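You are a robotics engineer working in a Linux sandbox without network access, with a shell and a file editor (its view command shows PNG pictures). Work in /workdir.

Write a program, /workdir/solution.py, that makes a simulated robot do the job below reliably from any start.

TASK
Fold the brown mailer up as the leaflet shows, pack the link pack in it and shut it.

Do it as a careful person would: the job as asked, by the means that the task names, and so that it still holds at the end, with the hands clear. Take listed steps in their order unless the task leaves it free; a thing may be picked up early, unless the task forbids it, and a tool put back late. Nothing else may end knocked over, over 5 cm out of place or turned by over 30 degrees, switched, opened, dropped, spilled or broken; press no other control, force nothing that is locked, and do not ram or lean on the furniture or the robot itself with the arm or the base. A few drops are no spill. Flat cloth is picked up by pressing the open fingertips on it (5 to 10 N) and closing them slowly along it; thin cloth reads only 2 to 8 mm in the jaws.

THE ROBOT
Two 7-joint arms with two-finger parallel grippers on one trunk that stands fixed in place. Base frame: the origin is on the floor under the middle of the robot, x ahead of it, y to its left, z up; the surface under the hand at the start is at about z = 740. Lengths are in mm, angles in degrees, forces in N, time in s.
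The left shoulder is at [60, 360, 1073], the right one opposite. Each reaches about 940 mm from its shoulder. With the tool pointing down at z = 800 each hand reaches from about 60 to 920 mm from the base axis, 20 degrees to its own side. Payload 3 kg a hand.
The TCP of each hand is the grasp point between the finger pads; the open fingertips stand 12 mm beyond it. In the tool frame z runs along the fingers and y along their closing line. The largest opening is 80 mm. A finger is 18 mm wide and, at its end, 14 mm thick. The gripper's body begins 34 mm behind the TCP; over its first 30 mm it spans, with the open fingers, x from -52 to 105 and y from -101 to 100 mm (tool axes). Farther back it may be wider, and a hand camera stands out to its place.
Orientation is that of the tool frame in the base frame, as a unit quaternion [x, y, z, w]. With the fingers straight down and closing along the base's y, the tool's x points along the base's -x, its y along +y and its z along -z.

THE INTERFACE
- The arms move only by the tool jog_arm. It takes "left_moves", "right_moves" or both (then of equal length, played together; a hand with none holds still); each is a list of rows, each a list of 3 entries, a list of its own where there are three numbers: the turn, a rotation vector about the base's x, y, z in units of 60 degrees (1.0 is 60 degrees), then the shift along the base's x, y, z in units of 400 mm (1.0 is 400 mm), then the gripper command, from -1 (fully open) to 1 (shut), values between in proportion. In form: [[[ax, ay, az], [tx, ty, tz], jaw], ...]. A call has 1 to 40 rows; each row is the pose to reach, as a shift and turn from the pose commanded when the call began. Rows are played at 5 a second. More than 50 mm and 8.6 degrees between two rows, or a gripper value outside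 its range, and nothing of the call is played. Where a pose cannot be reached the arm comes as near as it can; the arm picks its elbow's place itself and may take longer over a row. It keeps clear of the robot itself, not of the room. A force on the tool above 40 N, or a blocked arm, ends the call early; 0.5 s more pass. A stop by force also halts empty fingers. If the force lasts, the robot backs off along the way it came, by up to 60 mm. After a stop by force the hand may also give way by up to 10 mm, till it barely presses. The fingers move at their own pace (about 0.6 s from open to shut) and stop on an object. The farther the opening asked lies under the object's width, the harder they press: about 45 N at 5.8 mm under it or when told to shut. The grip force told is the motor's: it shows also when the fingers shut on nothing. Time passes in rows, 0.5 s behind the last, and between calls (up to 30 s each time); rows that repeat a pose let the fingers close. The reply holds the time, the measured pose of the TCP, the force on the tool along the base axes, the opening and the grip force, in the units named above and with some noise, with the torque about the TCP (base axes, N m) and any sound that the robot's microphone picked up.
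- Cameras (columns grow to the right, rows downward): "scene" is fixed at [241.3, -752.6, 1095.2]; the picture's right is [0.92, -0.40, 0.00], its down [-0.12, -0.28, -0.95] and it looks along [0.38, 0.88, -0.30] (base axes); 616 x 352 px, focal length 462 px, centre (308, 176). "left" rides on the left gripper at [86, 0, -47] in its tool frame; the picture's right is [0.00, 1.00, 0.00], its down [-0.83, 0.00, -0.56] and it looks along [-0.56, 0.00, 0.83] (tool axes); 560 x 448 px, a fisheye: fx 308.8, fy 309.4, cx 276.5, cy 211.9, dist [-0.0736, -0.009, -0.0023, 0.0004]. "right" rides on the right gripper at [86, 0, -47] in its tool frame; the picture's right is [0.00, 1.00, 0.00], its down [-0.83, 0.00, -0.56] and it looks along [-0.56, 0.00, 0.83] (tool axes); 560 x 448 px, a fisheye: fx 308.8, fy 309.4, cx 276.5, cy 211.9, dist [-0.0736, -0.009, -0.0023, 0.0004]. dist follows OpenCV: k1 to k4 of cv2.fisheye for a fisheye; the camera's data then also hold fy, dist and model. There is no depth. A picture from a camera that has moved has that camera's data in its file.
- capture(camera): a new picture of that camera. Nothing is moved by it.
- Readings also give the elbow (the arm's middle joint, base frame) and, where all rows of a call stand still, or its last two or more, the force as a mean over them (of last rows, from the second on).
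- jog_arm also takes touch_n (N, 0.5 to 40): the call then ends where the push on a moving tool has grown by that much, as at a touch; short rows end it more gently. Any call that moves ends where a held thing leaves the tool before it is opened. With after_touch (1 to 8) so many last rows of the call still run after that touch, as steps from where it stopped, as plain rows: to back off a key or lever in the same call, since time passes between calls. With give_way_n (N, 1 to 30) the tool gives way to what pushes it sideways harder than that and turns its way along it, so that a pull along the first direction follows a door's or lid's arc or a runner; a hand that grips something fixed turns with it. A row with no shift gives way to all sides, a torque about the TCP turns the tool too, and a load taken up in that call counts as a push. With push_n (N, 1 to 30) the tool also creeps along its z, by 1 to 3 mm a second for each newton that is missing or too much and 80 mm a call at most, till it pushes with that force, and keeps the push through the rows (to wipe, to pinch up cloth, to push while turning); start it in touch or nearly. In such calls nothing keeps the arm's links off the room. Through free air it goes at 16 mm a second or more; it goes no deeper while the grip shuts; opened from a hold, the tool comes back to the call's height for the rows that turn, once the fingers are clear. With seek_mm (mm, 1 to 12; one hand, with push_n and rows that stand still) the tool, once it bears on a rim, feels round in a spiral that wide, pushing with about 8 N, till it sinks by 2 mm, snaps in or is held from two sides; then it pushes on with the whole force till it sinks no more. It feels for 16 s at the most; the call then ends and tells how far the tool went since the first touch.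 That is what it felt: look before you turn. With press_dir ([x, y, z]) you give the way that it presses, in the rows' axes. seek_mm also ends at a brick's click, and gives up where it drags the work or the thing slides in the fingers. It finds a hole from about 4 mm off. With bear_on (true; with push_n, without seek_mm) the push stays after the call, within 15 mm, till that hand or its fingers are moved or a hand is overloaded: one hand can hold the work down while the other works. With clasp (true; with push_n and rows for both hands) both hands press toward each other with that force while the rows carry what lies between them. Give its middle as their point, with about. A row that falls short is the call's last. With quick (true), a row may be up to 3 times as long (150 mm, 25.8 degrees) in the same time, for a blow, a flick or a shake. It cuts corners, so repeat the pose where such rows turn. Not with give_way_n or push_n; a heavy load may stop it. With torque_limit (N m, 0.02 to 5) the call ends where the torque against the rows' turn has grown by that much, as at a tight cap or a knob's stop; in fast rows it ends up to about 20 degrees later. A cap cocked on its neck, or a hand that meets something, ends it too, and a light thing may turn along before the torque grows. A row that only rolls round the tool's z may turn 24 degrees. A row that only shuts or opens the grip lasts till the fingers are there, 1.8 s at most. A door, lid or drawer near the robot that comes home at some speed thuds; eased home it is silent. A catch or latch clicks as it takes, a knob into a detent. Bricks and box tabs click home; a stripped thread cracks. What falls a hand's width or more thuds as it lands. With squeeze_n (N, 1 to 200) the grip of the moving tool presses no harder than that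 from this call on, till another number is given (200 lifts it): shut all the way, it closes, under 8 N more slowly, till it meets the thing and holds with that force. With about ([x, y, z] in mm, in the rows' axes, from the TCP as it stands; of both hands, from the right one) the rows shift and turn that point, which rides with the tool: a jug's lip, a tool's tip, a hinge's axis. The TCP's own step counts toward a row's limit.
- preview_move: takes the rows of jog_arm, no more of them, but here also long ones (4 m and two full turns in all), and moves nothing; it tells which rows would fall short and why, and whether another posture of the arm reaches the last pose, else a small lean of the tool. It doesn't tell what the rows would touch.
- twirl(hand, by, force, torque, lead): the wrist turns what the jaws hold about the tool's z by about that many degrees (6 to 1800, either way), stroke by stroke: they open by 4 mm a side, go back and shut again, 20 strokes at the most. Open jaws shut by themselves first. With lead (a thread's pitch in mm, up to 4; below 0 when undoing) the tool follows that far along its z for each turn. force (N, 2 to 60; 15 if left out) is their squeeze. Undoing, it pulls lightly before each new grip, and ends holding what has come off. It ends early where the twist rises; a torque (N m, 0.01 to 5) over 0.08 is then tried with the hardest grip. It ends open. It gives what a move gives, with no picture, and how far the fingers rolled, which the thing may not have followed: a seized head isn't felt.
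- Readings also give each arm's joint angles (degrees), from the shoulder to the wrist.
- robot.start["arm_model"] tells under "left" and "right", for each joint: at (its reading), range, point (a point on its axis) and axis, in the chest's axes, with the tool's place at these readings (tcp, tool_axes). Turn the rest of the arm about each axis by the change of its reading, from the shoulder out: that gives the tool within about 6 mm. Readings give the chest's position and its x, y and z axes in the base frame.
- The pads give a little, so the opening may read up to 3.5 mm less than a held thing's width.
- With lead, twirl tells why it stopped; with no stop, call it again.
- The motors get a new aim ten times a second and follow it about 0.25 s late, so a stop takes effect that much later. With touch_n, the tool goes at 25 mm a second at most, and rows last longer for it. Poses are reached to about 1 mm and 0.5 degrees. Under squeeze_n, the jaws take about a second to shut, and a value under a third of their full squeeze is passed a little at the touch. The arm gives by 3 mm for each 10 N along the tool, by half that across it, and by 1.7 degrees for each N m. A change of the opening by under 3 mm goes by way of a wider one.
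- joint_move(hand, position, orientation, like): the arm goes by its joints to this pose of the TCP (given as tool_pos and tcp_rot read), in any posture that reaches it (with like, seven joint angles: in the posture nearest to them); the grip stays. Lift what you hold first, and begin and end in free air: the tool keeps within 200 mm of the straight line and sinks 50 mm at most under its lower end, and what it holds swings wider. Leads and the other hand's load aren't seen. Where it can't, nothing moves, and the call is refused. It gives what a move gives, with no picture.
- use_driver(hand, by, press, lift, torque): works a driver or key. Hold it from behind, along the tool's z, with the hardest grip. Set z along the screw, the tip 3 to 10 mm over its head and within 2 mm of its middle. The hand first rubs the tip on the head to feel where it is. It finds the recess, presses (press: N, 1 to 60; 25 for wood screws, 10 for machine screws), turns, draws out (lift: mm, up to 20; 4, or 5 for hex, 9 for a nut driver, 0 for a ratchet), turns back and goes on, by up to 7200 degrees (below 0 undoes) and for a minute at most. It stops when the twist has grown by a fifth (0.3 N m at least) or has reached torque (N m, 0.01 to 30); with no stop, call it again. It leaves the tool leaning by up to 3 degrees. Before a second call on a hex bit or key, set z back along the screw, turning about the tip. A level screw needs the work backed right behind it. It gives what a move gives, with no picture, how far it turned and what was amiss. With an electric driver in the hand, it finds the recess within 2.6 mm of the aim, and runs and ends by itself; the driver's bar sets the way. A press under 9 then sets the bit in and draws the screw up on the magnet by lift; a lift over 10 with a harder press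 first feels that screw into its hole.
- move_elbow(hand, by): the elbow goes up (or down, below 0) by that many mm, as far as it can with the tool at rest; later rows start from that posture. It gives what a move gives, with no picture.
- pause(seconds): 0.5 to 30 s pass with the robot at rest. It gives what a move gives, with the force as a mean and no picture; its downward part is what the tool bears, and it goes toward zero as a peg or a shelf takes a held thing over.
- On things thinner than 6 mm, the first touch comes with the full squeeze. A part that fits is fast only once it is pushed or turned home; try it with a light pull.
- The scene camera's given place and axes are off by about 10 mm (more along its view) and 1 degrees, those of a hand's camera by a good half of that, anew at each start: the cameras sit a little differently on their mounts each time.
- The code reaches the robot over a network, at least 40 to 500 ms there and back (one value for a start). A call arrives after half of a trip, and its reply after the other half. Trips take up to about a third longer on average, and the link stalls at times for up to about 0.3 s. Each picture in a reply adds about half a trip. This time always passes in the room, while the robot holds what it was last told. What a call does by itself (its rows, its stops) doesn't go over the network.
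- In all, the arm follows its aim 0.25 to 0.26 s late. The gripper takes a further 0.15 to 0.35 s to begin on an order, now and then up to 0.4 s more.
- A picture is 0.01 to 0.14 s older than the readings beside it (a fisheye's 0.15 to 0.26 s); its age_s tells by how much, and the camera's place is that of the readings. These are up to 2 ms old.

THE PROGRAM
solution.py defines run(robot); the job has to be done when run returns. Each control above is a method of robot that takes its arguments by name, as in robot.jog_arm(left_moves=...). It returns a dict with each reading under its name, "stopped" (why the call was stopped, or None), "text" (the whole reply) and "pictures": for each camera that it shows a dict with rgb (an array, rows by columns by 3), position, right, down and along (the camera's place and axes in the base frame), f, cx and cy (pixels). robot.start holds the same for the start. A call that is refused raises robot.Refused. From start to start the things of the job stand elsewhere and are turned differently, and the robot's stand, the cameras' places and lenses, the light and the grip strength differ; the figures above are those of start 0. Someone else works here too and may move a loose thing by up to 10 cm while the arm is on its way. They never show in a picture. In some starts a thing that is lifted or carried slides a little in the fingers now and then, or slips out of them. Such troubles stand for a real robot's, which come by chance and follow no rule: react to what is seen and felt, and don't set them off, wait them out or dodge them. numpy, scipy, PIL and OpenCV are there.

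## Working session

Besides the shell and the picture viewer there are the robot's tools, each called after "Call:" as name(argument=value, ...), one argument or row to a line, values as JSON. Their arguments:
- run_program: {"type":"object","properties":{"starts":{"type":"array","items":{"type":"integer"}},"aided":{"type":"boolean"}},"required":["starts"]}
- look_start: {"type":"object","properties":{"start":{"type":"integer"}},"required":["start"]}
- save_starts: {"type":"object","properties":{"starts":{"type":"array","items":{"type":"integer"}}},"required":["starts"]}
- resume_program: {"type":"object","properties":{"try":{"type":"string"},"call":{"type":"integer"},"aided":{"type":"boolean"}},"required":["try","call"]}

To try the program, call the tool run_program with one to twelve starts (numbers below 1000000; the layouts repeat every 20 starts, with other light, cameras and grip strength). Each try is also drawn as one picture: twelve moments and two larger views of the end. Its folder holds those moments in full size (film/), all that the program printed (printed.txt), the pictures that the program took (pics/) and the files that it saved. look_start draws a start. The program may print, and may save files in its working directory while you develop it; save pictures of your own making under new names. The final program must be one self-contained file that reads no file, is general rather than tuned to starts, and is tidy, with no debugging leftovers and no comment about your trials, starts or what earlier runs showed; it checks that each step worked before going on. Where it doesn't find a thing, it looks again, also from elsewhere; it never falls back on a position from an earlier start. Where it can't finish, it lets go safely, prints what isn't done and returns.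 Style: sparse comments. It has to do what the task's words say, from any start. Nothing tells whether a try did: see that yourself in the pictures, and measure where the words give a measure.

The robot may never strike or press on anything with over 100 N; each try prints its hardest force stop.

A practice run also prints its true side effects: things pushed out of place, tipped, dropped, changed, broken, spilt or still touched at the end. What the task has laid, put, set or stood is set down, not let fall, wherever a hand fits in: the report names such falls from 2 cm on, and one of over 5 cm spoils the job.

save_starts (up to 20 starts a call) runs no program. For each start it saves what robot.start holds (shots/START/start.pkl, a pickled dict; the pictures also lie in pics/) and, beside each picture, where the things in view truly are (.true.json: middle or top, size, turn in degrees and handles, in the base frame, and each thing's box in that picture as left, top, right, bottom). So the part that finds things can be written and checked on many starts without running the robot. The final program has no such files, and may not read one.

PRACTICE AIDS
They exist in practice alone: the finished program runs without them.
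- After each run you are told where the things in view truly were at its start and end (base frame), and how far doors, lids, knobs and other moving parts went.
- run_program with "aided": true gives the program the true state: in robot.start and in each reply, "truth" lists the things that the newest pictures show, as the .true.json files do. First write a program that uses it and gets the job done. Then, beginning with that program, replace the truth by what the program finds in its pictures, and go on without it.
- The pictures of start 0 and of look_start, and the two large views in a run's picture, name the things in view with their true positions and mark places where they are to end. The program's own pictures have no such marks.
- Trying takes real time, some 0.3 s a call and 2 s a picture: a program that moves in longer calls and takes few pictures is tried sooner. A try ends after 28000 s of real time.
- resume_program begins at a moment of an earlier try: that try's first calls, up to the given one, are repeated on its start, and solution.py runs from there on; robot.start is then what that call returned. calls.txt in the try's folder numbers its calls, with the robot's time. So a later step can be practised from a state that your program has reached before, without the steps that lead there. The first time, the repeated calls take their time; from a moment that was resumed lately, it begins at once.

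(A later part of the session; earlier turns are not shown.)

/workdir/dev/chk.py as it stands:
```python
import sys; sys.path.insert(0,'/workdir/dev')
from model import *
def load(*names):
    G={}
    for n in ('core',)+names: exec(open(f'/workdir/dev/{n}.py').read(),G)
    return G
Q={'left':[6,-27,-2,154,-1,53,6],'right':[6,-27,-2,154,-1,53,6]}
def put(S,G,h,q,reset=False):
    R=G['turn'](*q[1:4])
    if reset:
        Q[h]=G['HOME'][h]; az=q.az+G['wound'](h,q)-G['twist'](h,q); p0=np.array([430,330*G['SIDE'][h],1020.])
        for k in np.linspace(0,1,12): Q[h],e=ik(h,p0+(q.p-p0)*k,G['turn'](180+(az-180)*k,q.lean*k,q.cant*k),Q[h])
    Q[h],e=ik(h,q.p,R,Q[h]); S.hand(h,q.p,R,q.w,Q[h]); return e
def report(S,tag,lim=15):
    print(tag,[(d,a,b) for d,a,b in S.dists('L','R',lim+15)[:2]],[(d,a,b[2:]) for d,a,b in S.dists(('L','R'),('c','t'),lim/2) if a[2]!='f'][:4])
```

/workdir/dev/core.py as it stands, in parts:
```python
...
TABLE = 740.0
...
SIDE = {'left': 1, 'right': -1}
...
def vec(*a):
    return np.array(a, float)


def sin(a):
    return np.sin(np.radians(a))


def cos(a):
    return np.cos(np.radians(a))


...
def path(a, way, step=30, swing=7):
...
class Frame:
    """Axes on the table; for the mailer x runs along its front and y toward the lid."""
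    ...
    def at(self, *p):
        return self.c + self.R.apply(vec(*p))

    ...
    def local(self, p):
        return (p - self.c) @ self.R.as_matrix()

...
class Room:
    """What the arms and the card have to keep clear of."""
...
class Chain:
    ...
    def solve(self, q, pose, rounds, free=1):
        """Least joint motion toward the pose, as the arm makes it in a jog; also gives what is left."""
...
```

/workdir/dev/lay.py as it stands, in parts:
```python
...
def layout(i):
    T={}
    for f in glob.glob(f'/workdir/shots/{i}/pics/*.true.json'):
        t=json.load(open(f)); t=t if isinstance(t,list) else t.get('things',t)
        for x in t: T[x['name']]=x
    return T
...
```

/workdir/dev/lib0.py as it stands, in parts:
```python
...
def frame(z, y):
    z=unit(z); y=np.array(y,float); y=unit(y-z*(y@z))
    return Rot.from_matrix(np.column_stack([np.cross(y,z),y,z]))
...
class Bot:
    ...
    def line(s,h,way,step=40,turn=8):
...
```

View /workdir/dev/t.png

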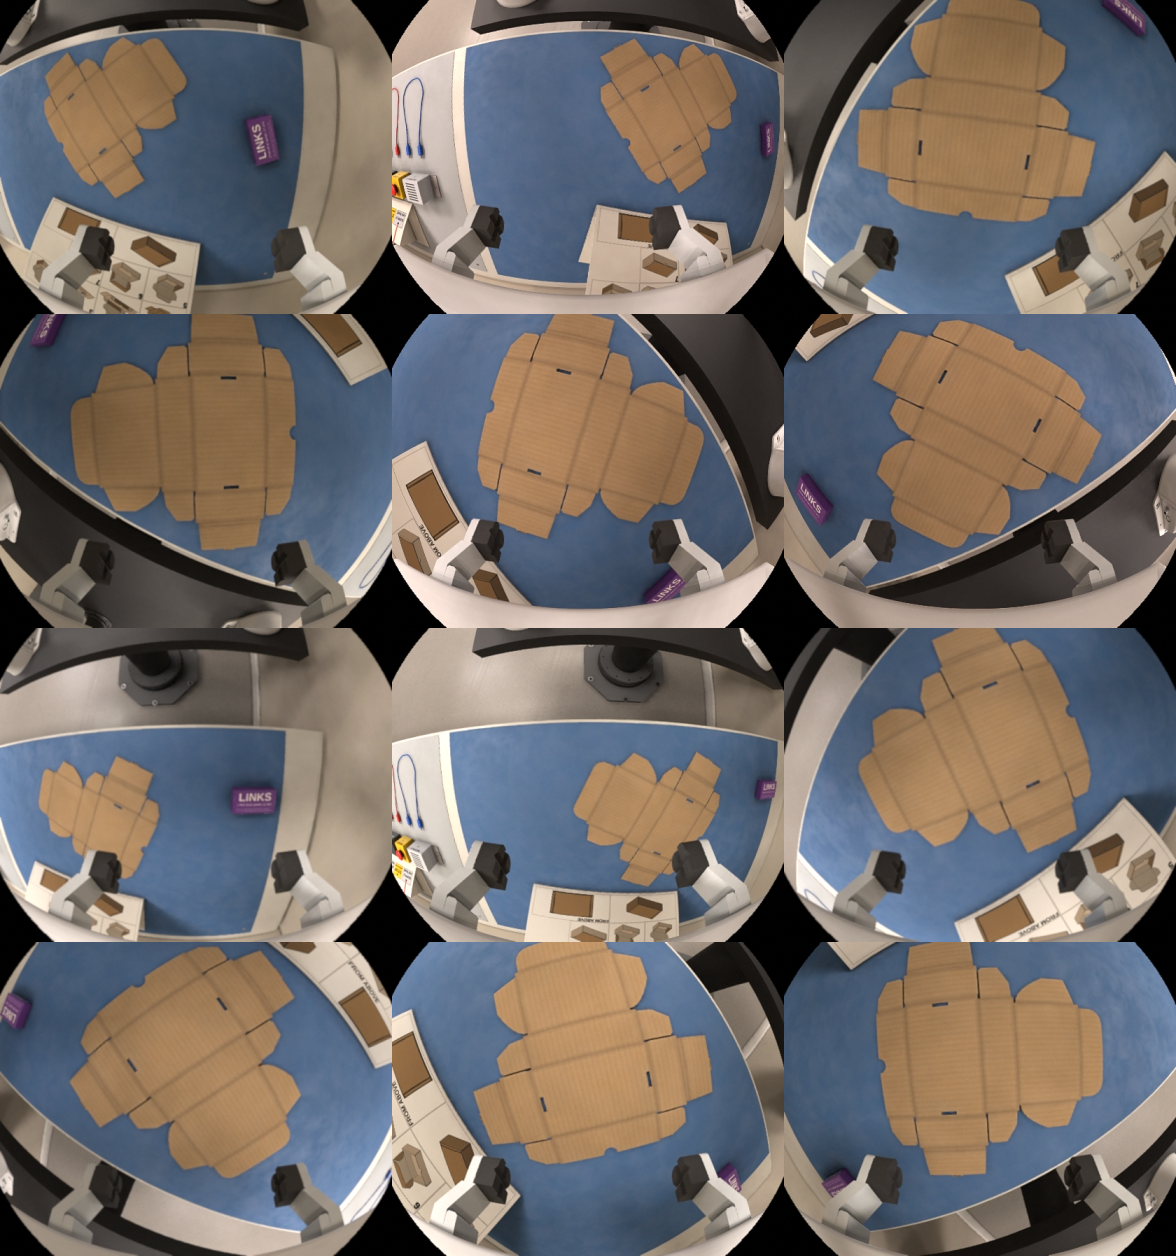

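```bash
cd /workdir && cat > dev/eye.py <<'E'


def blank_panels():
    """Name: parent, a point of the crease, the crease's direction, outline."""
    def both(half):
        return half + [(-x, y) for x, y in half[::-1]]
    panels = {'base': (None, (0, 0), (0, 0), both([(83.3, -51.5), (83.3, 51.5)])),
              'front': ('base', (0, -51.5), (-1, 0), both([(80, -99.5), (80, -51.5)])),
              'back': ('base', (0, 51.5), (1, 0), both([(80, 51.5), (80, 99.4)])),
              'lid': ('back', (0, 99.4), (1, 0), both([(72, 99.4), (72, 199)])),
              'tuck': ('lid', (0, 199), (1, 0), both([(67, 199), (67, 221), (64, 231), (57, 238), (47, 241)]))}
    ear = [(80, 54.3), (123, 54.3), (127, 58), (127, 81), (103, 95), (80, 97)]
    for h, s in SIDE.items():
        for name, parent, outline in (
                ('back ear', 'back', ear), ('front ear', 'front', [(x, -y) for x, y in ear]),
                ('outer', 'base', [(83.3, -53), (131.3, -53), (131.3, 53), (83.3, 53)]),
                ('top', h + ' outer', [(131.3, -49), (138.1, -49), (138.1, 49), (131.3, 49)]),
                ('inner', h + ' top', [(138.1, -49), (184, -46), (184, 46), (138.1, 49)]),
                ('wing', 'lid', [(72, 102), (80, 104), (92, 113), (111, 143), (111, 179), (72, 191)])):
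            panels[h + ' ' + name] = parent, (-s * outline[0][0], 0), (0, s), [(-s * x, y) for x, y in outline]
    return panels


PANELS = blank_panels()


def mailer_faces(state):
    """Both faces of every panel, in the base frame."""
    B = Frame(state['x'], state['y'], state['yaw'])
    frames, faces = {None: (B.R.as_matrix(), B.at(0, 0, 1.5))}, []
    for name, (parent, point, axis, outline) in PANELS.items():
        R, t = frames[parent]
        fold = R @ cv2.Rodrigues(vec(*axis, 0) * np.radians(state.get(name, 0)))[0]
        frames[name] = fold, t + (R - fold)[:, :2] @ point
        middle = outline @ fold.T[:2] + frames[name][1]
        faces += [middle + 1.5 * fold[:, 2], middle - 1.5 * fold[:, 2]]
    return faces


def pack_faces(state):
    P = Frame(state['x'], state['y'], state['yaw'])
    low = P.at((-47.5, -26, 0), (47.5, -26, 0), (47.5, 26, 0), (-47.5, 26, 0))
    top = low + (0, 0, 30)
    return [top] + [np.array([low[i - 1], low[i], top[i], top[i - 1]]) for i in range(4)]


def grown(mask, by):
    kernel = cv2.getStructuringElement(cv2.MORPH_ELLIPSE, (2 * abs(by) + 1,) * 2)
    return (cv2.dilate if by > 0 else cv2.erode)(mask.astype(np.uint8), kernel) > 0


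def tints(rgb):
    log = np.log(cv2.GaussianBlur(rgb.astype(np.float32), (0, 0), 0.8) + 4)
    return log[..., 0] - log[..., 2], log[..., 1] - (log[..., 0] + log[..., 2]) / 2, log[..., 1]


class Camera:
    """A hand camera, with the mat's colour as it sees it and the error of its mount."""

    def __init__(self, picture):
        warm, green, light = tints(picture['rgb'])
        lit = light > 3.2
        mat = lit & (warm < np.percentile(warm[lit], 5) + 0.2)
        self.warm, self.green = np.median(warm[mat]), np.median(green[mat])
        self.mount = np.zeros(7)


class View:
    """One picture as rays: to the rim of a thing against the mat, to the thing and to the mat."""

    def __init__(self, camera, picture):
        self.camera, self.picture = camera, picture
        warm, green, light = tints(picture['rgb'])
        warm, green, lit = warm - camera.warm, green - camera.green, light > 2.7
        self.mat = grown(grown(lit & (warm < 0.24) & (green > -0.12), -2), 2)
        self.card = self.samples(lit & (warm > 0.87) & (green > -0.1), warm - 0.55)
        self.pack = self.samples(grown(grown(grown(green < -0.24, -1), 9), -8), -0.2 - green)

    def samples(self, mask, level):
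        count, label, stats, _ = cv2.connectedComponentsWithStats(grown(grown(mask, -1), 1).astype(np.uint8))
        beside = np.bincount(label[grown(self.mat, 3)], minlength=count)
        mask = ((beside > 25) & (stats[:, 4] > 200) & (np.arange(count) > 0))[label]
        near, rim = grown(mask, 3) & grown(self.mat, 3), []
        for du, dv in ((1, 0), (0, 1)):
            beyond = np.roll(level, (-dv, -du), (0, 1))
            v, u = np.nonzero((near & (level * beyond < 0))[:-2, :-2])
            rim.append(np.c_[u, v] + np.outer(level[v, u] / (level - beyond)[v, u], (du, dv)))
        sets = np.vstack(rim), np.argwhere(grown(mask, -2))[:, ::-1], np.argwhere(grown(self.mat, -2) & grown(mask, 90))[:, ::-1]
        sets = [s[np.random.default_rng(0).permutation(len(s))[:n]] for s, n in zip(sets, (600, 200, 400))]
        return self.rays(np.vstack(sets)), np.repeat((0, 1, -1), [len(s) for s in sets])

    def rays(self, pixels):
        p = self.picture
        d = (pixels - (p['cx'], p['cy'])) / (p['f'], p['fy'])
        r = np.linalg.norm(d, axis=1) + 1e-9
        a = np.linspace(0, 1.4, 500)
        a = np.interp(r, a * np.polyval([*p['dist'][::-1], 1], a * a), a)
        return np.c_[d * (np.sin(a) / r)[:, None], np.cos(a)]

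    def eye(self):
        p, mount = self.picture, self.camera.mount
        R = np.c_[p['right'], p['down'], p['along']]
        return p['position'] + R @ mount[:3], R @ cv2.Rodrigues(np.radians(mount[3:6]))[0]

    def on_table(self, rays, height=0):
        place, R = self.eye()
        rays = rays @ R.T
        rays = rays[rays[:, 2] < -0.2]
        return place + rays * (TABLE + height - place[2]) / rays[:, 2:]

    def misfit(self, thing, faces):
        """How many pixels each ray lies on the wrong side of the faces' outline."""
        (rays, kind), (place, R) = getattr(self, thing), self.eye()
        sizes = np.array([len(f) for f in faces])
        first, corners = np.cumsum(sizes) - sizes, (np.vstack(faces) - place) @ R
        after = np.arange(len(corners)) + 1
        after[first + sizes - 1] = first
        n = np.cross(corners, corners[after])
        inward = np.sum(n * np.repeat(np.add.reduceat(corners, first), sizes, 0), 1)
        n /= np.copysign(np.linalg.norm(n, axis=1), -inward)[:, None]
        out = np.maximum.reduceat(n @ rays.T, first).min(0) * self.picture['f'] - self.camera.mount[6]
        return np.where(kind, np.maximum(out * kind - 1, 0), out)


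FACES = {'card': mailer_faces, 'pack': pack_faces}


def settle(errors, doubt, scales):
    """Robust least squares for a change that is expected to be within doubt."""
    x = np.zeros(len(doubt))
    for scale in scales:
        e = errors(x * doubt)
        J = np.array([errors((x + d) * doubt) - e for d in np.diag(0.02 / doubt)]).T * doubt / 0.02
        weighted = J.T / (1 + (e / scale) ** 2) / (3 * scale) ** 2
        H = weighted @ J + np.eye(len(x))
        x -= np.linalg.solve(H, weighted @ e + x)
    return x * doubt, doubt * np.sqrt(np.diag(np.linalg.inv(H)))


def all_errors(thing, views, state):
    faces = FACES[thing](state)
    return np.concatenate([v.misfit(thing, faces) for v in views])


def fit(thing, views, state, doubt, scales=(16, 12, 8, 6, 4, 3, 2, 1.5, 1, 1, 1)):
    """The state that explains the views best, and how sure each of its numbers is."""
    def changed(by):
        return {**state, **{k: state.get(k, 0) + d for k, d in zip(doubt, by)}}
    by, sure = settle(lambda by: all_errors(thing, views, changed(by)), vec(*doubt.values()), scales)
    return changed(by), dict(zip(doubt, sure))


def mismatch(thing, views, state):
    errors = all_errors(thing, views, state)
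    return np.mean(np.minimum(abs(errors) / 5, 1) ** 2) if len(errors) > 300 else 1


def search(thing, views, state):
    """Finds the thing, folded as in state, wherever it lies and however it is turned."""
    seen = np.vstack([v.on_table(rays[kind > 0], 10) for v in views for rays, kind in [getattr(v, thing)]])
    if len(seen) < 50:
        return None
    guesses = []
    for yaw in range(-180, 180, 15):
        guess = {**state, 'x': 0, 'y': 0, 'yaw': yaw}
        guess['x'], guess['y'], _ = np.median(seen, 0) - np.vstack(FACES[thing](guess)).mean(0)
        guesses.append(fit(thing, views, guess, dict(x=100, y=100, yaw=20), (40, 25, 16, 10))[0])
    best = min(guesses, key=lambda g: mismatch(thing, views, g))
    return fit(thing, views, best, dict(x=30, y=30, yaw=15))[0]


def calibrate(views, state):
    """Finds the errors of the cameras' mounts from several views of the flat blank."""
    cameras = list(dict.fromkeys(v.camera for v in views))

    def placed(by):
        for camera, mount in zip(cameras, by[3:].reshape(-1, 7)):
            camera.mount = mount
        return {**state, **{k: state[k] + d for k, d in zip(('x', 'y', 'yaw'), by)}}
    doubt = vec(30, 30, 10, *(8, 8, 8, 1, 1, 1, 0.5) * len(cameras))
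    return placed(settle(lambda by: all_errors('card', views, placed(by)), doubt, (10, 6, 4, 3, 2, 1, 1, 0.7, 0.7, 0.7))[0])
E
cat > dev/v1.py <<'E'
import sys,time,pickle; sys.path.insert(0,'/workdir/dev')
from chk import load
G=load('eye'); globals().update(G); np.set_printoptions(precision=2,suppress=True,linewidth=200)
def pix(v,rays):
    p=v.picture; r=np.hypot(rays[:,0],rays[:,1])+1e-9; a=np.arctan2(r,rays[:,2]); d=a*np.polyval([*p['dist'][::-1],1],a*a)
    return np.c_[p['f']*d*rays[:,0]/r+p['cx'],p['fy']*d*rays[:,1]/r+p['cy']]
def overlay(v,thing,state,sc=1):
    im=cv2.resize(np.clip(v.picture['rgb'][:,:,::-1]*1.4,0,255).astype(np.uint8),None,fx=sc,fy=sc,interpolation=cv2.INTER_CUBIC); place,R=v.eye(); F=FACES[thing](state)
    for f in F[::2] if thing=='card' else F:
        q=np.vstack([np.linspace(a,b,8) for a,b in zip(f,np.roll(f,-1,0))]); cv2.polylines(im,[np.round(((pix(v,(q-place)@R)+.5)*sc-.5)*16).astype(np.int32)],True,(255,255,255),1,cv2.LINE_AA,4)
    rays,kind=getattr(v,thing); e=v.misfit(thing,F)
    for (x,y),k,d in zip(pix(v,rays)*sc,kind,e):
        if k==0 or abs(d)>1: cv2.circle(im,(int(x),int(y)),1 if abs(d)<2 else 2,(0,255,0) if abs(d)<2 else (0,0,255) if k==0 else (0,255,255),-1)
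    return im
if __name__=='__main__':
  ims=[]; pts=[]
  for s in (0,8,11,15):
    P=pickle.load(open(f'/workdir/runs/049_start{s}/views.pkl','rb')); t0=time.time()
    C={h:Camera(r['pictures'][h]) for h,r in P[:2]}; V=[View(C[h],r['pictures'][h]) for h,r in P]; t1=time.time()
    st=search('card',V[:2],{}); t2=time.time(); print(s,'search',vec(*st.values()),mismatch('card',V[:2],st))
    st=calibrate(V,st); t3=time.time(); T={t['name']:t for h,r in P for t in r['truth']}
    print('  cal',vec(*st.values()),T['brown mailer']['centre'],T['brown mailer']['yaw'],round(mismatch('card',V,st),3),[c.mount for c in C.values()],vec(t1-t0,t2-t1,t3-t2))
    print('  single',*[vec(*fit('card',[v],st,dict(x=10,y=10,yaw=5))[0].values())-vec(*st.values()) for v in V])
    k=search('pack',V[:2],{}); print('  pack',vec(*k.values()),T['link pack']['centre'],T['link pack']['yaw'],mismatch('pack',V[:2],k))
    B=Frame(*st.values())
    for v in V[2:]:
        rays,kind=v.card; pts.append(np.c_[B.local(v.on_table(rays[kind==0],1.5))[:,:2],v.misfit('card',mailer_faces(st))[kind==0]])
    ims+=[overlay(V[3],'card',st)]
  pts=np.vstack(pts); im=np.zeros((896,560,3),np.uint8); f=lambda P:np.round(np.c_[abs(P[:,0])*2.6+10,(243-P[:,1])*2.6]*16).astype(np.int32)
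  for n,v in PANELS.items(): cv2.polylines(im,[f(np.array(v[3]))],True,(110,110,110),1,cv2.LINE_AA,4)
  for (x,y),e in zip(f(pts)//16,pts[:,2]):
    if x<560 and 0<=y<896: im[y,x]=(0,255,0) if abs(e)<.7 else (0,0,255) if e>0 else (255,200,0)
  cv2.imwrite('/workdir/dev/t.png',np.hstack([np.vstack(ims[:2]),im]))
E
python3 dev/v1.py
```

```text
0 search [513.13 -89.02 119.03] 0.0855984938534957
  cal [511.45 -82.25 119.63] [512.0, -82.0, 741.0] 119.0 0.015 [array([ 2.51, -2.29,  3.32,  0.28,  0.27, -0.1 ,  0.04]), array([ 5.98, -2.67, 11.72, -0.69,  0.05,  0.33,  0.01])] [1.54 1.49 1.47]
  single [-0.11 -0.1  -0.03] [-0.41  0.03  0.06] [-0.13 -0.11  0.02] [ 0.14 -0.33  0.06] [ 0.    0.54 -0.1 ] [ 0.18 -0.   -0.03]
  pack [704.14 157.14 -68.41] [705.0, 158.0, 755.0] 112.0 0.0008332484642219363
8 search [413.61 -39.4   32.49] 0.11591528846484436
  cal [411.14 -35.73  32.12] [411.0, -36.0, 741.0] 32.0 0.013 [array([ 1.96, -4.34,  6.98, -0.03, -0.5 ,  0.03,  0.21]), array([ 6.19,  3.58, -6.35,  0.3 , -0.1 ,  0.74,  0.19])] [1.41 1.56 1.54]
  single [-0.02  0.07 -0.04] [ 0.01 -0.17  0.09] [ 0.25  0.35 -0.03] [-0.24  0.25  0.03] [ 0.23 -0.14 -0.03] [-0.33 -0.45 -0.04]
  pack [449.85 352.22  15.98] [449.0, 352.0, 755.0] -164.0 0.0008943064154198047
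11 search [ 412.27  -63.42 -107.47] 0.05322852996136539
  cal [ 415.41  -59.07 -107.09] [415.0, -59.0, 741.0] -107.0 0.014 [array([ 3.8 ,  0.31,  4.72,  0.06,  0.12, -0.38,  0.  ]), array([ 4.4 ,  1.34,  0.98, -0.24, -0.36,  0.62,  0.27])] [1.46 1.49 1.53]
  single [-0.07 -0.09 -0.02] [-0.21 -0.11  0.07] [ 0.04  0.05 -0.02] [-0.03 -0.12  0.07] [ 0.14  0.19 -0.04] [ 0.04  0.01 -0.05]
  pack [399.08 171.98 110.07] [398.0, 171.0, 755.0] 110.0 0.006391936978117484
15 search [ 585.17 -103.84   24.08] 0.30276327255998337
  cal [ 589.24 -103.74   23.57] [607.0, -3.0, 741.0] 154.0 0.352 [array([ 1.21, -0.51, 12.94,  0.38, -0.77,  0.12, -1.44]), array([ 1.72, -0.28, 17.15,  0.  , -0.02,  0.56, -1.51])] [1.41 1.01 1.24]
  single [0. 0. 0.] [-3.61 -1.09 -0.34] [2.08 0.98 0.37] [ 2.75 -0.42  0.49] [4.   1.56 0.26] [ 1.37 -1.33 -0.2 ]
  pack [518.56 330.04  90.53] [518.0, 335.0, 755.0] 89.0 0.01177292894378481
```

View /workdir/dev/t.png

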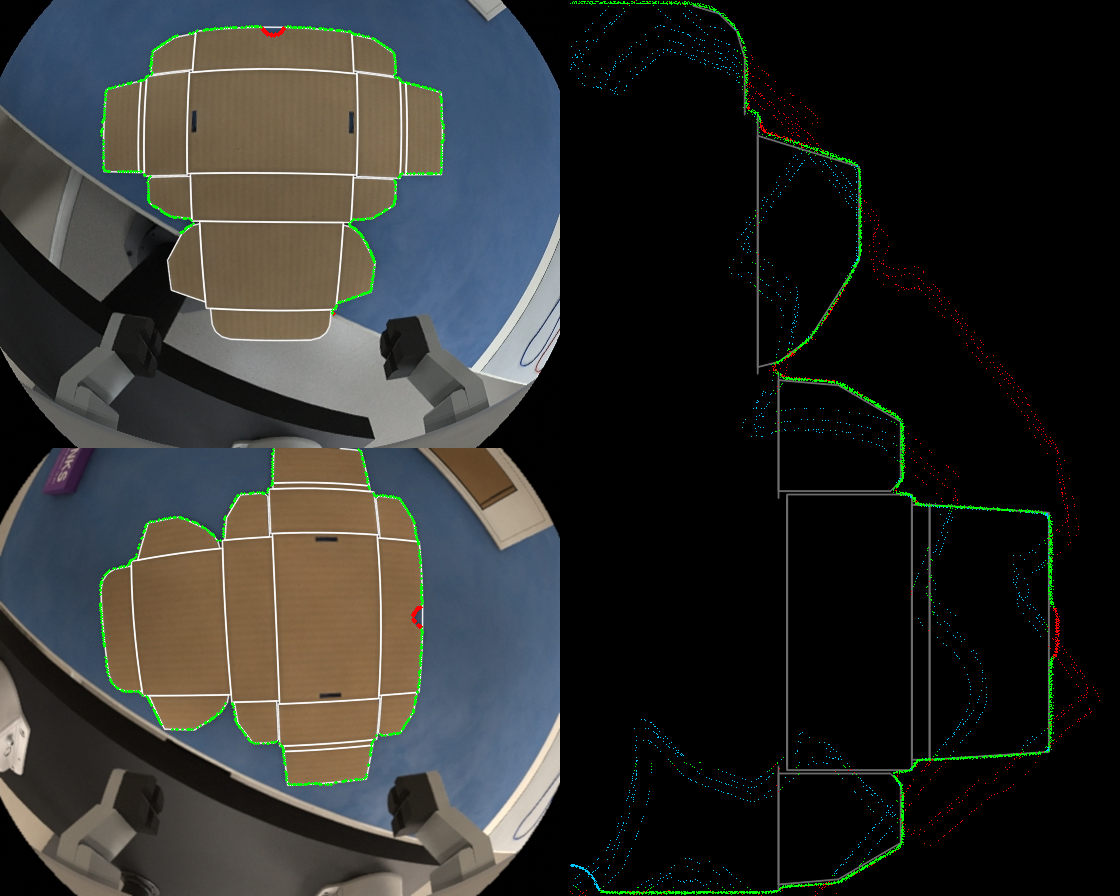

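```bash
cd /workdir && python3 - <<'E'
s=open('dev/eye.py').read()
a=s.index('def grown'); b=s.index('def tints')
s=s[:a]+'''def grown(mask, by):
    if by < 0:
        return ~grown(~mask, -by)
    return cv2.distanceTransform((~mask).astype(np.uint8), cv2.DIST_L2, 5) < by + 0.5


'''+s[b:]
open('dev/eye.py','w').write(s)
E
cat > /tmp/a.py <<'E'
import sys; sys.path.insert(0,'/workdir/dev')
from v1 import *
P=pickle.load(open(f'/workdir/runs/049_start15/views.pkl','rb'))
C={h:Camera(r['pictures'][h]) for h,r in P[:2]}; t=time.time(); V=[View(C[h],r['pictures'][h]) for h,r in P[:2]]; print(time.time()-t)
st=dict(x=607,y=-3,yaw=154); print(mismatch('card',V,st)); st2=fit('card',V,st,dict(x=30,y=30,yaw=15))[0]; print(st2,mismatch('card',V,st2))
seen = np.vstack([v.on_table(rays[kind > 0], 10) for v in V for rays, kind in [v.card]]); print(np.median(seen,0),seen.mean(0),np.vstack(mailer_faces(st)).mean(0))
cv2.imwrite('/workdir/dev/t.png',np.hstack([overlay(v,'card',st2) for v in V]))
E
python3 /tmp/a.py
```

```text
0.40517425537109375
0.1855594545164778
{'x': np.float64(609.1818313684064), 'y': np.float64(2.3359493432804177), 'yaw': np.float64(153.25604209262337)} 0.09100542759820025
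[542.9  -44.28 750.  ] [555.1  -42.58 750.  ] [583.96 -50.25 741.5 ]
```

View /workdir/dev/t.png

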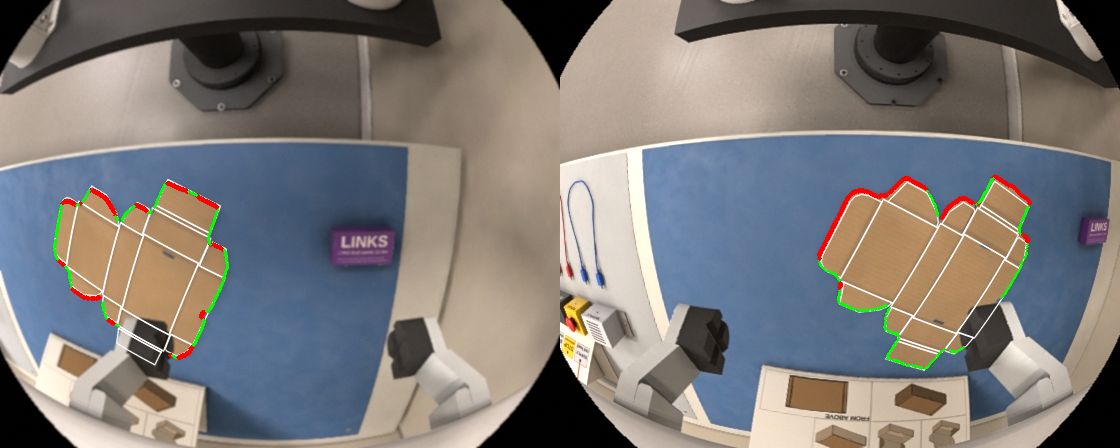

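```bash
cd /workdir && python3 - <<'E'
s=open('dev/eye.py').read()
s=s.replace("for yaw in range(-180, 180, 15):","for yaw in range(-180, 180, 20):")
s=s.replace("np.median(seen, 0) - np.vstack(FACES[thing](guess)).mean(0)","seen.mean(0) - np.vstack(FACES[thing](guess)[:10]).mean(0)")
s=s.replace("(40, 25, 16, 10))[0])","(60, 60, 40, 30, 20, 14, 10, 7, 5))[0])")
s=s.replace("""        self.card = self.samples(""","""        self.paper = grown(grown((warm > 0.42) & (warm < 0.87) & (green > -0.1) & (light > np.median(light[self.mat])), -2), 2) if self.mat.any() else self.mat
        self.card = self.samples(""")
s+='''

def measure_room(room, views):
    """The table's near edge, and the line on which the leaflet stands on the mat."""
    def spots(v, mask):
        return v.on_table(v.rays(np.argwhere(mask)[:, ::-1]))[:, :2]
    mat = np.vstack([spots(v, grown(v.mat, -2))[::7] for v in views])
    room.edge = np.percentile(mat[abs(mat[:, 1]) < 300, 0], 0.2) - 5
    rim = np.vstack([spots(v, v.paper & grown(v.mat, 3)) for v in views])
    rim = rim[(abs(rim[:, 0] - room.edge - 390) < 190) & (abs(rim[:, 1]) < 390)]
    lines = [(a, abs(rim @ (cos(a), sin(a)) - d) < 4) for a in range(-30, 31) for d in range(450, 1000, 3)]
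    a, on = max(lines, key=lambda line: line[1].sum())
    if on.sum() > 150:
        along = np.percentile(rim[on] @ (-sin(a), cos(a)), (2, 98)).mean()
        room.leaflet = Frame(*np.mean(rim[on] @ (cos(a), sin(a))) * vec(cos(a), sin(a)) + along * vec(-sin(a), cos(a)), a - 90)
'''
open('dev/eye.py','w').write(s)
E
cat > /tmp/a.py <<'E'
import sys; sys.path.insert(0,'/workdir/dev')
from v1 import *
from lay import layout
for s in (0,8,11,15):
    P=pickle.load(open(f'/workdir/runs/049_start{s}/views.pkl','rb')); t0=time.time()
    C={h:Camera(r['pictures'][h]) for h,r in P[:2]}; V=[View(C[h],r['pictures'][h]) for h,r in P]; t1=time.time()
    st=search('card',V[:2],{}); t2=time.time(); print(s,'search',vec(*st.values()),mismatch('card',V[:2],st))
    st=calibrate(V,st); t3=time.time(); T={t['name']:t for h,r in P for t in r['truth']}
    room=Room(); measure_room(room,V); L=T.get('leaflet')
    m=np.vstack([v.on_table(v.rays(np.argwhere(v.mat)[::5,::-1])) for v in V[:2]])
    print('  cal',vec(*st.values()),T['brown mailer']['centre'],T['brown mailer']['yaw'],round(mismatch('card',V,st),3),vec(t1-t0,t2-t1,t3-t2,time.time()-t3))
    print('  room',room.edge,np.percentile(m[:,0],99.95),room.leaflet.c,room.leaflet.yaw,L and (room.leaflet.local(vec(*L['centre'])),L['yaw']))
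E
python3 /tmp/a.py
```

```text
0 search [513.14 -89.16 119.03] 0.0849970997565571
  cal [511.44 -82.25 119.63] [512.0, -82.0, 741.0] 119.0 0.016 [1.01 2.62 1.7  0.51]
  room 365.9552016143001 1038.6773996362913 [842.98 -44.73 740.  ] -96 None
8 search [413.56 -39.5   32.54] 0.11172377617528495
  cal [411.15 -35.72  32.11] [411.0, -36.0, 741.0] 32.0 0.013 [0.38 2.63 1.62 0.46]
  room 217.0676351895342 888.6072251085839 [665.11  20.75 740.  ] -105 None
11 search [ 412.15  -63.45 -107.41] 0.05329791189826054
  cal [ 415.4   -59.06 -107.1 ] [415.0, -59.0, 741.0] -107.0 0.013 [0.34 2.41 1.49 0.34]
  room 219.6206916591222 889.4279705284094 [689.57 -45.55 740.  ] -86 None
15 search [609.19   2.34 153.26] 0.09102548968311641
  cal [607.49  -2.82 153.69] [607.0, -3.0, 741.0] 154.0 0.013 [0.33 2.53 2.02 0.4 ]
  room 367.9832976565722 1034.4828251451272 [ 806.22 -150.08  740.  ] -98 None
```

```bash
cd /workdir && cat > /tmp/a.py <<'E'
import sys; sys.path.insert(0,'/workdir/dev')
from v1 import *
from lay import layout
out={}
for i in range(20):
    T=layout(i); s=pickle.load(open(f'/workdir/shots/{i}/start.pkl','rb')); V=[View(Camera(p),p) for h,p in s['pictures'].items() if h!='scene']
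    m=np.vstack([v.on_table(v.rays(np.argwhere(v.mat)[::5,::-1])) for v in V]); edge=np.percentile(m[:,0],99.95)-668
    rim=np.vstack([v.on_table(v.rays(np.argwhere(v.paper&grown(v.mat,3))[:,::-1]))[:,:2] for v in V]); rim=rim[(abs(rim[:,0]-edge-390)<190)&(abs(rim[:,1])<390)]
    a,on=max([(a,abs(rim@(cos(a),sin(a))-d)<4) for a in range(-30,31) for d in range(450,1000,3)],key=lambda l:l[1].sum())
    c=np.mean(rim[on]@(cos(a),sin(a)))*vec(cos(a),sin(a))+np.percentile(rim[on]@(-sin(a),cos(a)),(2,98)).mean()*vec(-sin(a),cos(a)); L=T.get('leaflet')
    if L: a=L['yaw']+90; c2=vec(*L['centre'][:2])-91*vec(cos(a),sin(a))
    else: c2=c
    out[i]=dict(edge=edge,leaflet=(*c2,a-90),mailer=(*T['brown mailer']['centre'][:2],T['brown mailer']['yaw']),pack=(*T['link pack']['centre'][:2],T['link pack']['yaw']))
    print(i,round(edge),c.round(),c2.round(),a-90,'foot-edge',round(c2[0]-210*abs(sin(a))-edge),'lefty',round(np.percentile(m[:,1],99.9)))
pickle.dump(out,open('/workdir/dev/layouts.pkl','wb'))
ims=[np.clip(pickle.load(open(f'/workdir/shots/{i}/start.pkl','rb'))['pictures']['scene']['rgb'][:,:,::-1]*1.3,0,255).astype(np.uint8) for i in (0,1,2,3,4,5,6,7,8,9,10,11)]
ims=[cv2.resize(i,(400,230),interpolation=cv2.INTER_AREA) for i in ims]
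cv2.imwrite('/workdir/dev/t.png',np.vstack([np.hstack(ims[i:i+3]) for i in range(0,12,3)]))
E
python3 /tmp/a.py
```

```text
0 378 [849. -47.] [849. -47.] -96 foot-edge 448 lefty 403
1 383 [ 801. -161.] [ 799. -160.] -91.0 foot-edge 412 lefty 402
2 275 [705.  49.] [710.  47.] -86.0 foot-edge 421 lefty 462
3 270 [702. -18.] [708. -20.] -90.0 foot-edge 438 lefty 463
4 278 [656.  -8.] [654.  -0.] -81.0 foot-edge 343 lefty 404
5 314 [756.  30.] [756.  30.] -90 foot-edge 442 lefty 500
6 312 [ 753. -146.] [ 754. -147.] -71.0 foot-edge 374 lefty 457
7 322 [785. 139.] [785. 139.] -84 foot-edge 441 lefty 501
8 230 [669.  23.] [665.  22.] -105.0 foot-edge 381 lefty 463
9 269 [ 693. -146.] [ 696. -151.] -99.0 foot-edge 394 lefty 408
10 212 [662. 137.] [679. 137.] -101.0 foot-edge 426 lefty 511
11 224 [684. -51.] [690. -47.] -86.0 foot-edge 451 lefty 405
12 381 [ 774. -160.] [ 774. -160.] -90 foot-edge 393 lefty 465
13 313 [752. -82.] [752. -80.] -105.0 foot-edge 385 lefty 404
14 283 [669.  52.] [665.  50.] -80.0 foot-edge 346 lefty 404
15 379 [ 802. -145.] [ 807. -150.] -98.0 foot-edge 399 lefty 412
16 272 [737. -43.] [737. -43.] -96 foot-edge 443 lefty 410
17 376 [828. -54.] [828. -54.] -97 foot-edge 426 lefty 407
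18 327 [762. 100.] [762. 100.] -82 foot-edge 405 lefty 456
19 266 [725. -45.] [726. -42.] -99.0 foot-edge 428 lefty 457
```

View /workdir/dev/t.png

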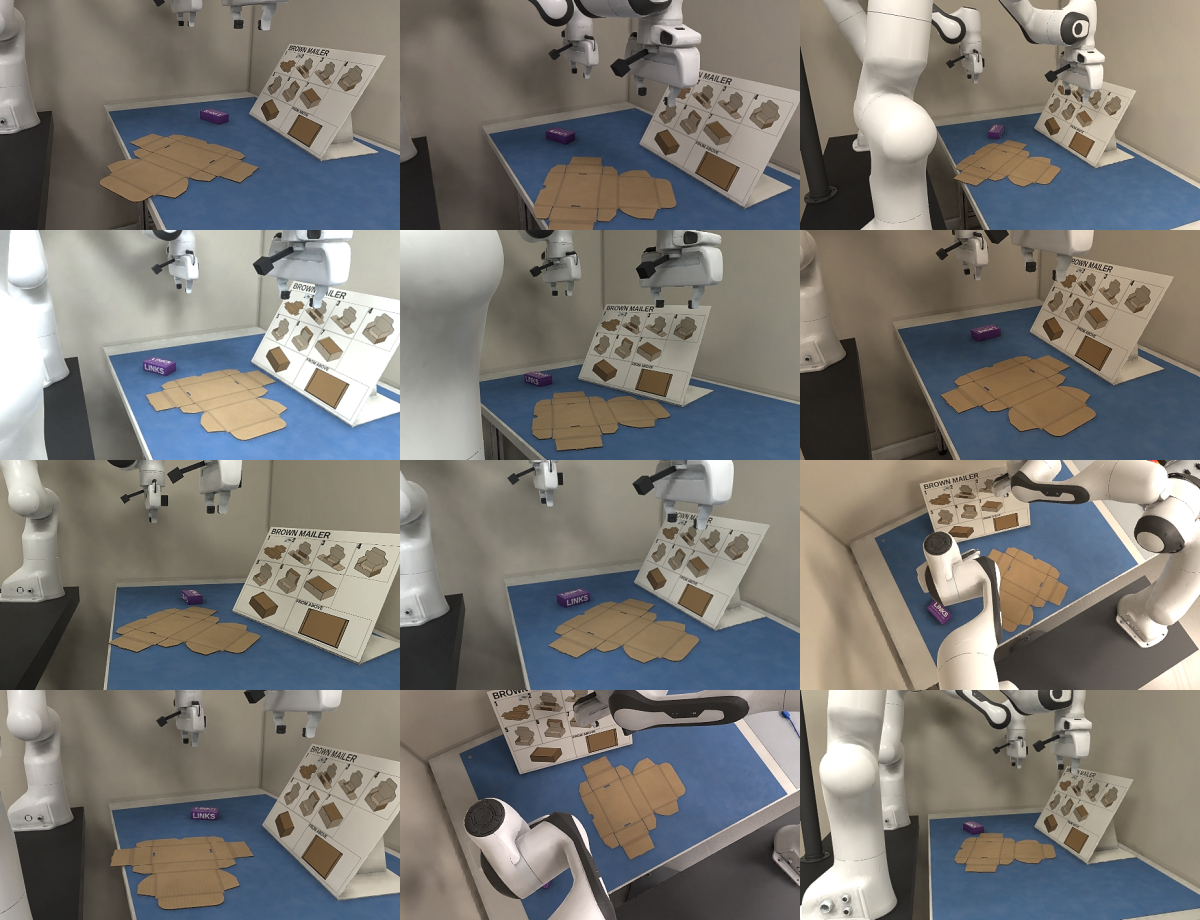

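```bash
cd /workdir
cat runs/0[34]*/log.txt | grep -E 'STOP|text' | sed -E 's/[0-9]+/N/g' | cut -c1-200 | sort | uniq -c | sort -rn | head -14
python3 - <<'E'
import pickle,glob
seen=set()
for f in glob.glob('/workdir/runs/04[2-5]*/hist.pkl'):
    for r in pickle.load(open(f,'rb')):
        s=r.get('stopped')
        if s and s[:30] not in seen: seen.add(s[:30]); print(s)
E
grep -E ' (table|hold|lifted|120|over|front done|tilted|lowered|free|back done|[1-4]) ' runs/042*/log.txt runs/041*/log.txt | head -30 | sed -E 's/^[^:]*://; s/err \[[^]]*\] //g' | cut -c1-190; grep -E ' (pack|over|down|let|up|box held|opened) ' runs/045*/log.txt | sed -E 's/err \[[^]]*\] //g; s/([lr][fb]e|[lr]iw|[lr]ow|[lr]wt|[lr]W)=[0-9]+ //g' | cut -c1-150
```

```text
      4   text N the left forearm leant on something, up to N N
      4   STOP N stopped in row N (right hand): the held thing left the tool; the commanded pose is now the measured one
      3   text N heard: click
      3   STOP N stopped in row N (right hand): the force on the tool passed its limit at N N (the readings are from after the stop); the commande
      2   STOP N stopped in row N (left hand): the held thing left the tool; the commanded pose is now the measured one
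      2   STOP N stopped in row N (left hand): the force on the tool passed its limit at N N (the readings are from after the stop); the commanded
      2   STOP N stopped in row N (left hand): the arm was blocked (forearm on something outside); the commanded pose is now the measured one
      1   STOP N stopped in row N (right hand): the force on the tool passed its limit at N N (the readings are from after the stop); the command
      1   STOP N stopped in row N (left hand): the arm was blocked; the commanded pose is now the measured one
      1   STOP N stopped (left hand): the arm was blocked (forearm on something outside); the commanded pose is now the measured one
stopped in row 3 (right hand): the held thing left the tool; the commanded pose is now the measured one
stopped in row 7 (right hand): the force on the tool changed by as much as was asked; the commanded pose now lies on the row's line, as far along as the tool got
stopped in row 3 (left hand): the held thing left the tool; the commanded pose is now the measured one
stopped in row 14 (left hand): the force on the tool changed by as much as was asked; the commanded pose now lies on the row's line, as far along as the tool got
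stopped in row 1 (left hand): the held thing left the tool; the commanded pose is now the measured one
stopped in row 18 (left hand): the arm was blocked (forearm on something outside); the commanded pose is now the measured one
  ELBOW 2 right [325.6, -406.0, 1254.0]
4 tilted l [-45.7, -58.1, 55.2] F [0.6, -0.1, -1.3] w 2.8 | bw=87 fw=65 lbe=-22 lfe=-23 rbe=83 rfe=82 | [467.0, -87.0, 764.0] -90.0 8
6 lowered l [-45.2, -51.9, 26.6] F [-1.3, -1.1, 8.5] w 2.8 r [181.3, -25.5, 9.0] F [0.4, 0.3, -0.3] w 0.0 | bw=86 fw=87 lbe=-22 lfe=-23 rbe=83 rfe=82 riw=4 row=8 rwt=4 | [468.0, -86.0, 742.0
31 free r [73.2, -0.8, 46.1] F [-0.5, -0.1, 2.3] w 30.0 | bw=84 fw=87 lbe=-22 lfe=-23 rbe=90 rfe=90 riw=7 row=90 rwt=75 | [469.0, -85.0, 741.0] -89.0 0
  STOP 37 stopped in row 3 (right hand): the held thing left the tool; the commanded pose is now the measured one
  STOP 40 stopped in row 3 (right hand): the held thing left the tool; the commanded pose is now the measured one
  ELBOW 2 right [325.6, -406.0, 1254.0]
4 tilted l [-46.2, -57.4, 55.5] F [0.3, 0.1, -1.2] w 2.8 | bw=87 fw=66 lbe=-22 lfe=-23 rbe=83 rfe=82 | [467.0, -86.0, 765.0] -90.0 8
6 lowered l [-45.2, -51.4, 26.6] F [-1.3, -2.6, 9.1] w 2.8 r [181.8, -26.2, 8.8] F [1.3, 0.2, -0.2] w 0.0 | bw=86 fw=87 lbe=-22 lfe=-23 rbe=83 rfe=82 riw=4 row=8 rwt=4 | [469.0, -86.0, 742.0
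31 free r [73.3, -0.6, 45.9] F [-0.2, -0.1, 1.4] w 30.2 | bw=84 fw=87 lbe=-22 lfe=-23 rbe=90 rfe=90 riw=7 row=90 rwt=76 | [469.0, -85.0, 741.0] -89.0 0
10 down l [-79.1, -1.0, 4.3] F [-5.6, -5.2, 25.3] w 9.4 | bw=88 fw=87 | [473.0, -176.0, 742.0] -90.0 1
65 box held r [78.2, 1.2, 58.8] F [0.1, -2.3, 21.2] w 60.7 | bw=88 fw=87 tf=2 | [469.0, -90.0, 742.0] -90.0 0
73 opened l [-27.3, 129.4, 169.3] F [0.1, -0.1, -0.7] w 39.2 | bw=88 fw=87 l=-46 tf=56 | [470.0, -90.0, 742.0] -90.0 0
79 pack l [-274.7, -24.3, 20.8] F [0.1, -1.1, 3.4] w 50.7 | bw=88 fw=87 l=-46 tf=56 | [470.0, -90.0, 742.0] -90.0 0
81 over l [1.0, 0.9, 90.4] F [-0.3, 0.1, -1.2] w 50.7 | bw=88 fw=87 l=-46 tf=56 | [470.0, -90.0, 742.0] -90.0 0
82 down l [0.6, 0.0, 59.5] F [-0.5, 0.1, -1.5] w 50.7 | bw=88 fw=87 l=-46 tf=56 | [470.0, -90.0, 742.0] -90.0 0
83 down l [0.1, -0.4, 44.4] F [-0.3, 0.3, -0.3] w 50.7 | bw=88 fw=87 l=-46 tf=56 | [470.0, -90.0, 742.0] -90.0 0
84 down l [0.3, -0.0, 36.3] F [0.9, -0.3, -0.5] w 50.7 | bw=88 fw=87 l=-46 tf=56 | [470.0, -90.0, 742.0] -90.0 0
85 down l [-0.3, -0.6, 29.1] F [-1.1, -0.6, -0.1] w 50.7 | bw=88 fw=87 l=-46 tf=56 | [470.0, -90.0, 741.0] -90.0 0
86 let l [-0.2, -0.1, 28.7] F [-0.6, -0.2, 0.5] w 56.4 | bw=88 fw=87 l=-46 tf=56 | [470.0, -90.0, 741.0] -90.0 0
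87 up l [-0.4, 0.7, 90.3] F [0.0, 0.1, -0.9] w 56.4 | bw=88 fw=87 l=-46 tf=56 | [470.0, -90.0, 741.0] -90.0 0
  text 91 the left forearm leant on something, up to 30 N
```

```bash
cd /workdir && f=$(grep -l 'back done' runs/*/log.txt | tail -1); echo $f; sed -n '1,/back done/p' $f | sed -E 's/err \[[^]]*\] //g; s/\.0([],])/\1/g; s/, /,/g' | cut -c1-210
```

```text
runs/040_start16/log.txt
plan -39 left -25 -1 True
6 table l [-26.1,-114,0.2] F [1,-0.4,-0.7] w 0.0 |  | [464,-106,741] -148.0 0
9 hold r [25.6,16.5,8.6] F [7.4,-2.6,28.6] w 79.9 |  | [464,-106,741] -148.0 0
   N 7.1 [-3,6.5,1.1] 740.4 
   N 11.0 [-4.6,10.1,2.1] 740.4 
   N 16.4 [-7.3,14.8,4.1] 740.3 
   N 14.7 [-4.4,14.6,0.3] 740.5 
   N 16.6 [-4,17.1,-0.6] 740.6 
   N 19.8 [-7.6,18.6,-0.4] 740.5 
22 lifted l [-26.9,-81.9,41.5] F [-1.2,-11.3,9] w 0.0 r [24.9,19.8,8.3] F [4.9,2.6,29.4] w 79.9 | fw=57 | [467,-109,741] -149.0 0
24 120 l [-24.4,-43.6,32.7] F [-0.3,-2.6,3.7] w 0.0 | fw=111 | [467,-109,741] -149.0 0
27 over 154 148.1 l [-24.2,-27.1,20.6] F [0.7,-7.6,7.5] w 0.0 | fw=144 lfe=-22 rfe=-22 | [467,-109,741] -149.0 0
29 over 159 156.0 l [-24.4,-22.7,16.7] F [0.3,-13.1,5] w 0.0 | fw=153 lfe=-51 rfe=-51 | [468,-109,741] -149.0 0
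34 front done | fw=87 lfe=-22 rfe=-22 | [467,-109,742] -149.0 0
38 pinch l [0.8,-51.4,20.5] F [-0.9,-0.4,-0.6] w 2.4 | fw=88 lfe=-22 rfe=-22 | [468,-109,742] -149.0 0
39 carried l [1.5,-51.3,21.7] F [-0.2,1.2,-0.1] w 2.5 | fw=87 lfe=-22 rfe=-22 | [467,-91,742] -180.0 1
  ELBOW 40 right [285.6,-412.5,1306.4]
  ELBOW 41 right [285,-412.1,1303.5]
  ELBOW 42 right [285,-412.1,1303.5]
43 tilted l [0.6,-60.9,69] F [0.5,0.5,0.2] w 2.5 | fw=57 lfe=-22 rfe=-22 | [468,-89,787] -180.0 6
[468,-308,767]
45 lowered l [0,-51.6,21.6] F [-0.9,-1.2,-0.5] w 2.5 r [0.7,238.5,9.7] F [0.2,0.7,-0.4] w 0.0 | fw=90 lfe=-22 rfe=-22 | [468,-91,745] -180.0 3
47 free l [0.6,-53.6,66.1] F [-0.8,0.1,-1.1] w 35.5 r [0.6,238.5,9.6] F [0.6,-0.6,-0.8] w 0.0 | bw=2 fw=87 lfe=-22 l=2 rfe=-22 | [468,-92,743] -180.0 2
[469,-310,763]
52 hold l [0,-15.4,2.7] F [5.5,-6.9,19] w 59.4 r [0.9,238.3,9.9] F [0.3,-0.1,0.4] w 0.0 | bw=4 fw=86 lfe=-22 l=3 rfe=-22 | [469,-89,741] -180.0 0
53 1 r [1.3,190.8,114.2] F [-0.7,1.1,-1.5] w 0.0 | bw=32 fw=86 lfe=-22 l=13 rfe=-22 tf=3 | [469,-89,741] -180.0 0
54 u r [2.1,198.8,27.7] F [0.3,0.1,0.1] w 0.0 | bw=16 fw=86 lfe=-22 l=3 rfe=-22 tf=2 | [469,-90,741] -180.0 0
55 2 r [1.7,83.9,152.9] F [1.2,0.1,-0.4] w 0.0 | bw=73 fw=86 lfe=-22 l=10 rfe=-22 tf=2 | [469,-90,741] -180.0 0
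56 u r [-0.5,155.6,42.8] F [0.4,0.3,-0.7] w 0.0 | bw=32 fw=86 lfe=-22 rfe=-22 tf=2 | [469,-90,741] -180.0 0
60 hold l [164.9,-0.6,4.6] F [5.8,-9,26.4] w 55.8 r [-0.3,155.3,42.8] F [0.4,-0.5,0.1] w 0.0 | bw=32 fw=86 lfe=-22 rfe=-22 tf=2 | [469,-90,742] -180.0 0
61 3 r [-0.8,33.2,114.8] F [0.5,1.9,-0.9] w 0.0 | bw=97 fw=86 lfe=-22 l=7 rfe=-22 riw=2 row=-2 | [469,-90,745] -180.0 1
62 4 r [-0.2,19.4,37.5] F [-0.1,2.8,0.7] w 0.0 | bw=134 fw=86 lfe=-22 rfe=-22 | [469,-90,742] -180.0 0
64 over 154 146.8 r [-0.2,13.6,31.2] F [3.9,8.3,11.5] w 0.0 | bw=146 fw=86 lbe=-20 lfe=-22 rbe=-20 rfe=-22 | [469,-89,741] -180.0 0
66 over 159 151.0 r [-0.3,11.9,28.9] F [4.7,8.9,14.3] w 0.0 | bw=150 fw=86 lbe=-32 lfe=-22 rbe=-32 rfe=-22 | [469,-89,741] -179.0 0
68 over 163 155.4 r [-0.2,10.4,26.2] F [4.3,8.5,13.9] w 0.0 | bw=154 fw=86 lbe=-49 lfe=-22 rbe=-49 rfe=-22 | [469,-89,741] -179.0 0
74 back done | bw=89 fw=86 lbe=-22 lfe=-22 rbe=-22 rfe=-22 | [469,-89,742] -179.0 0
```

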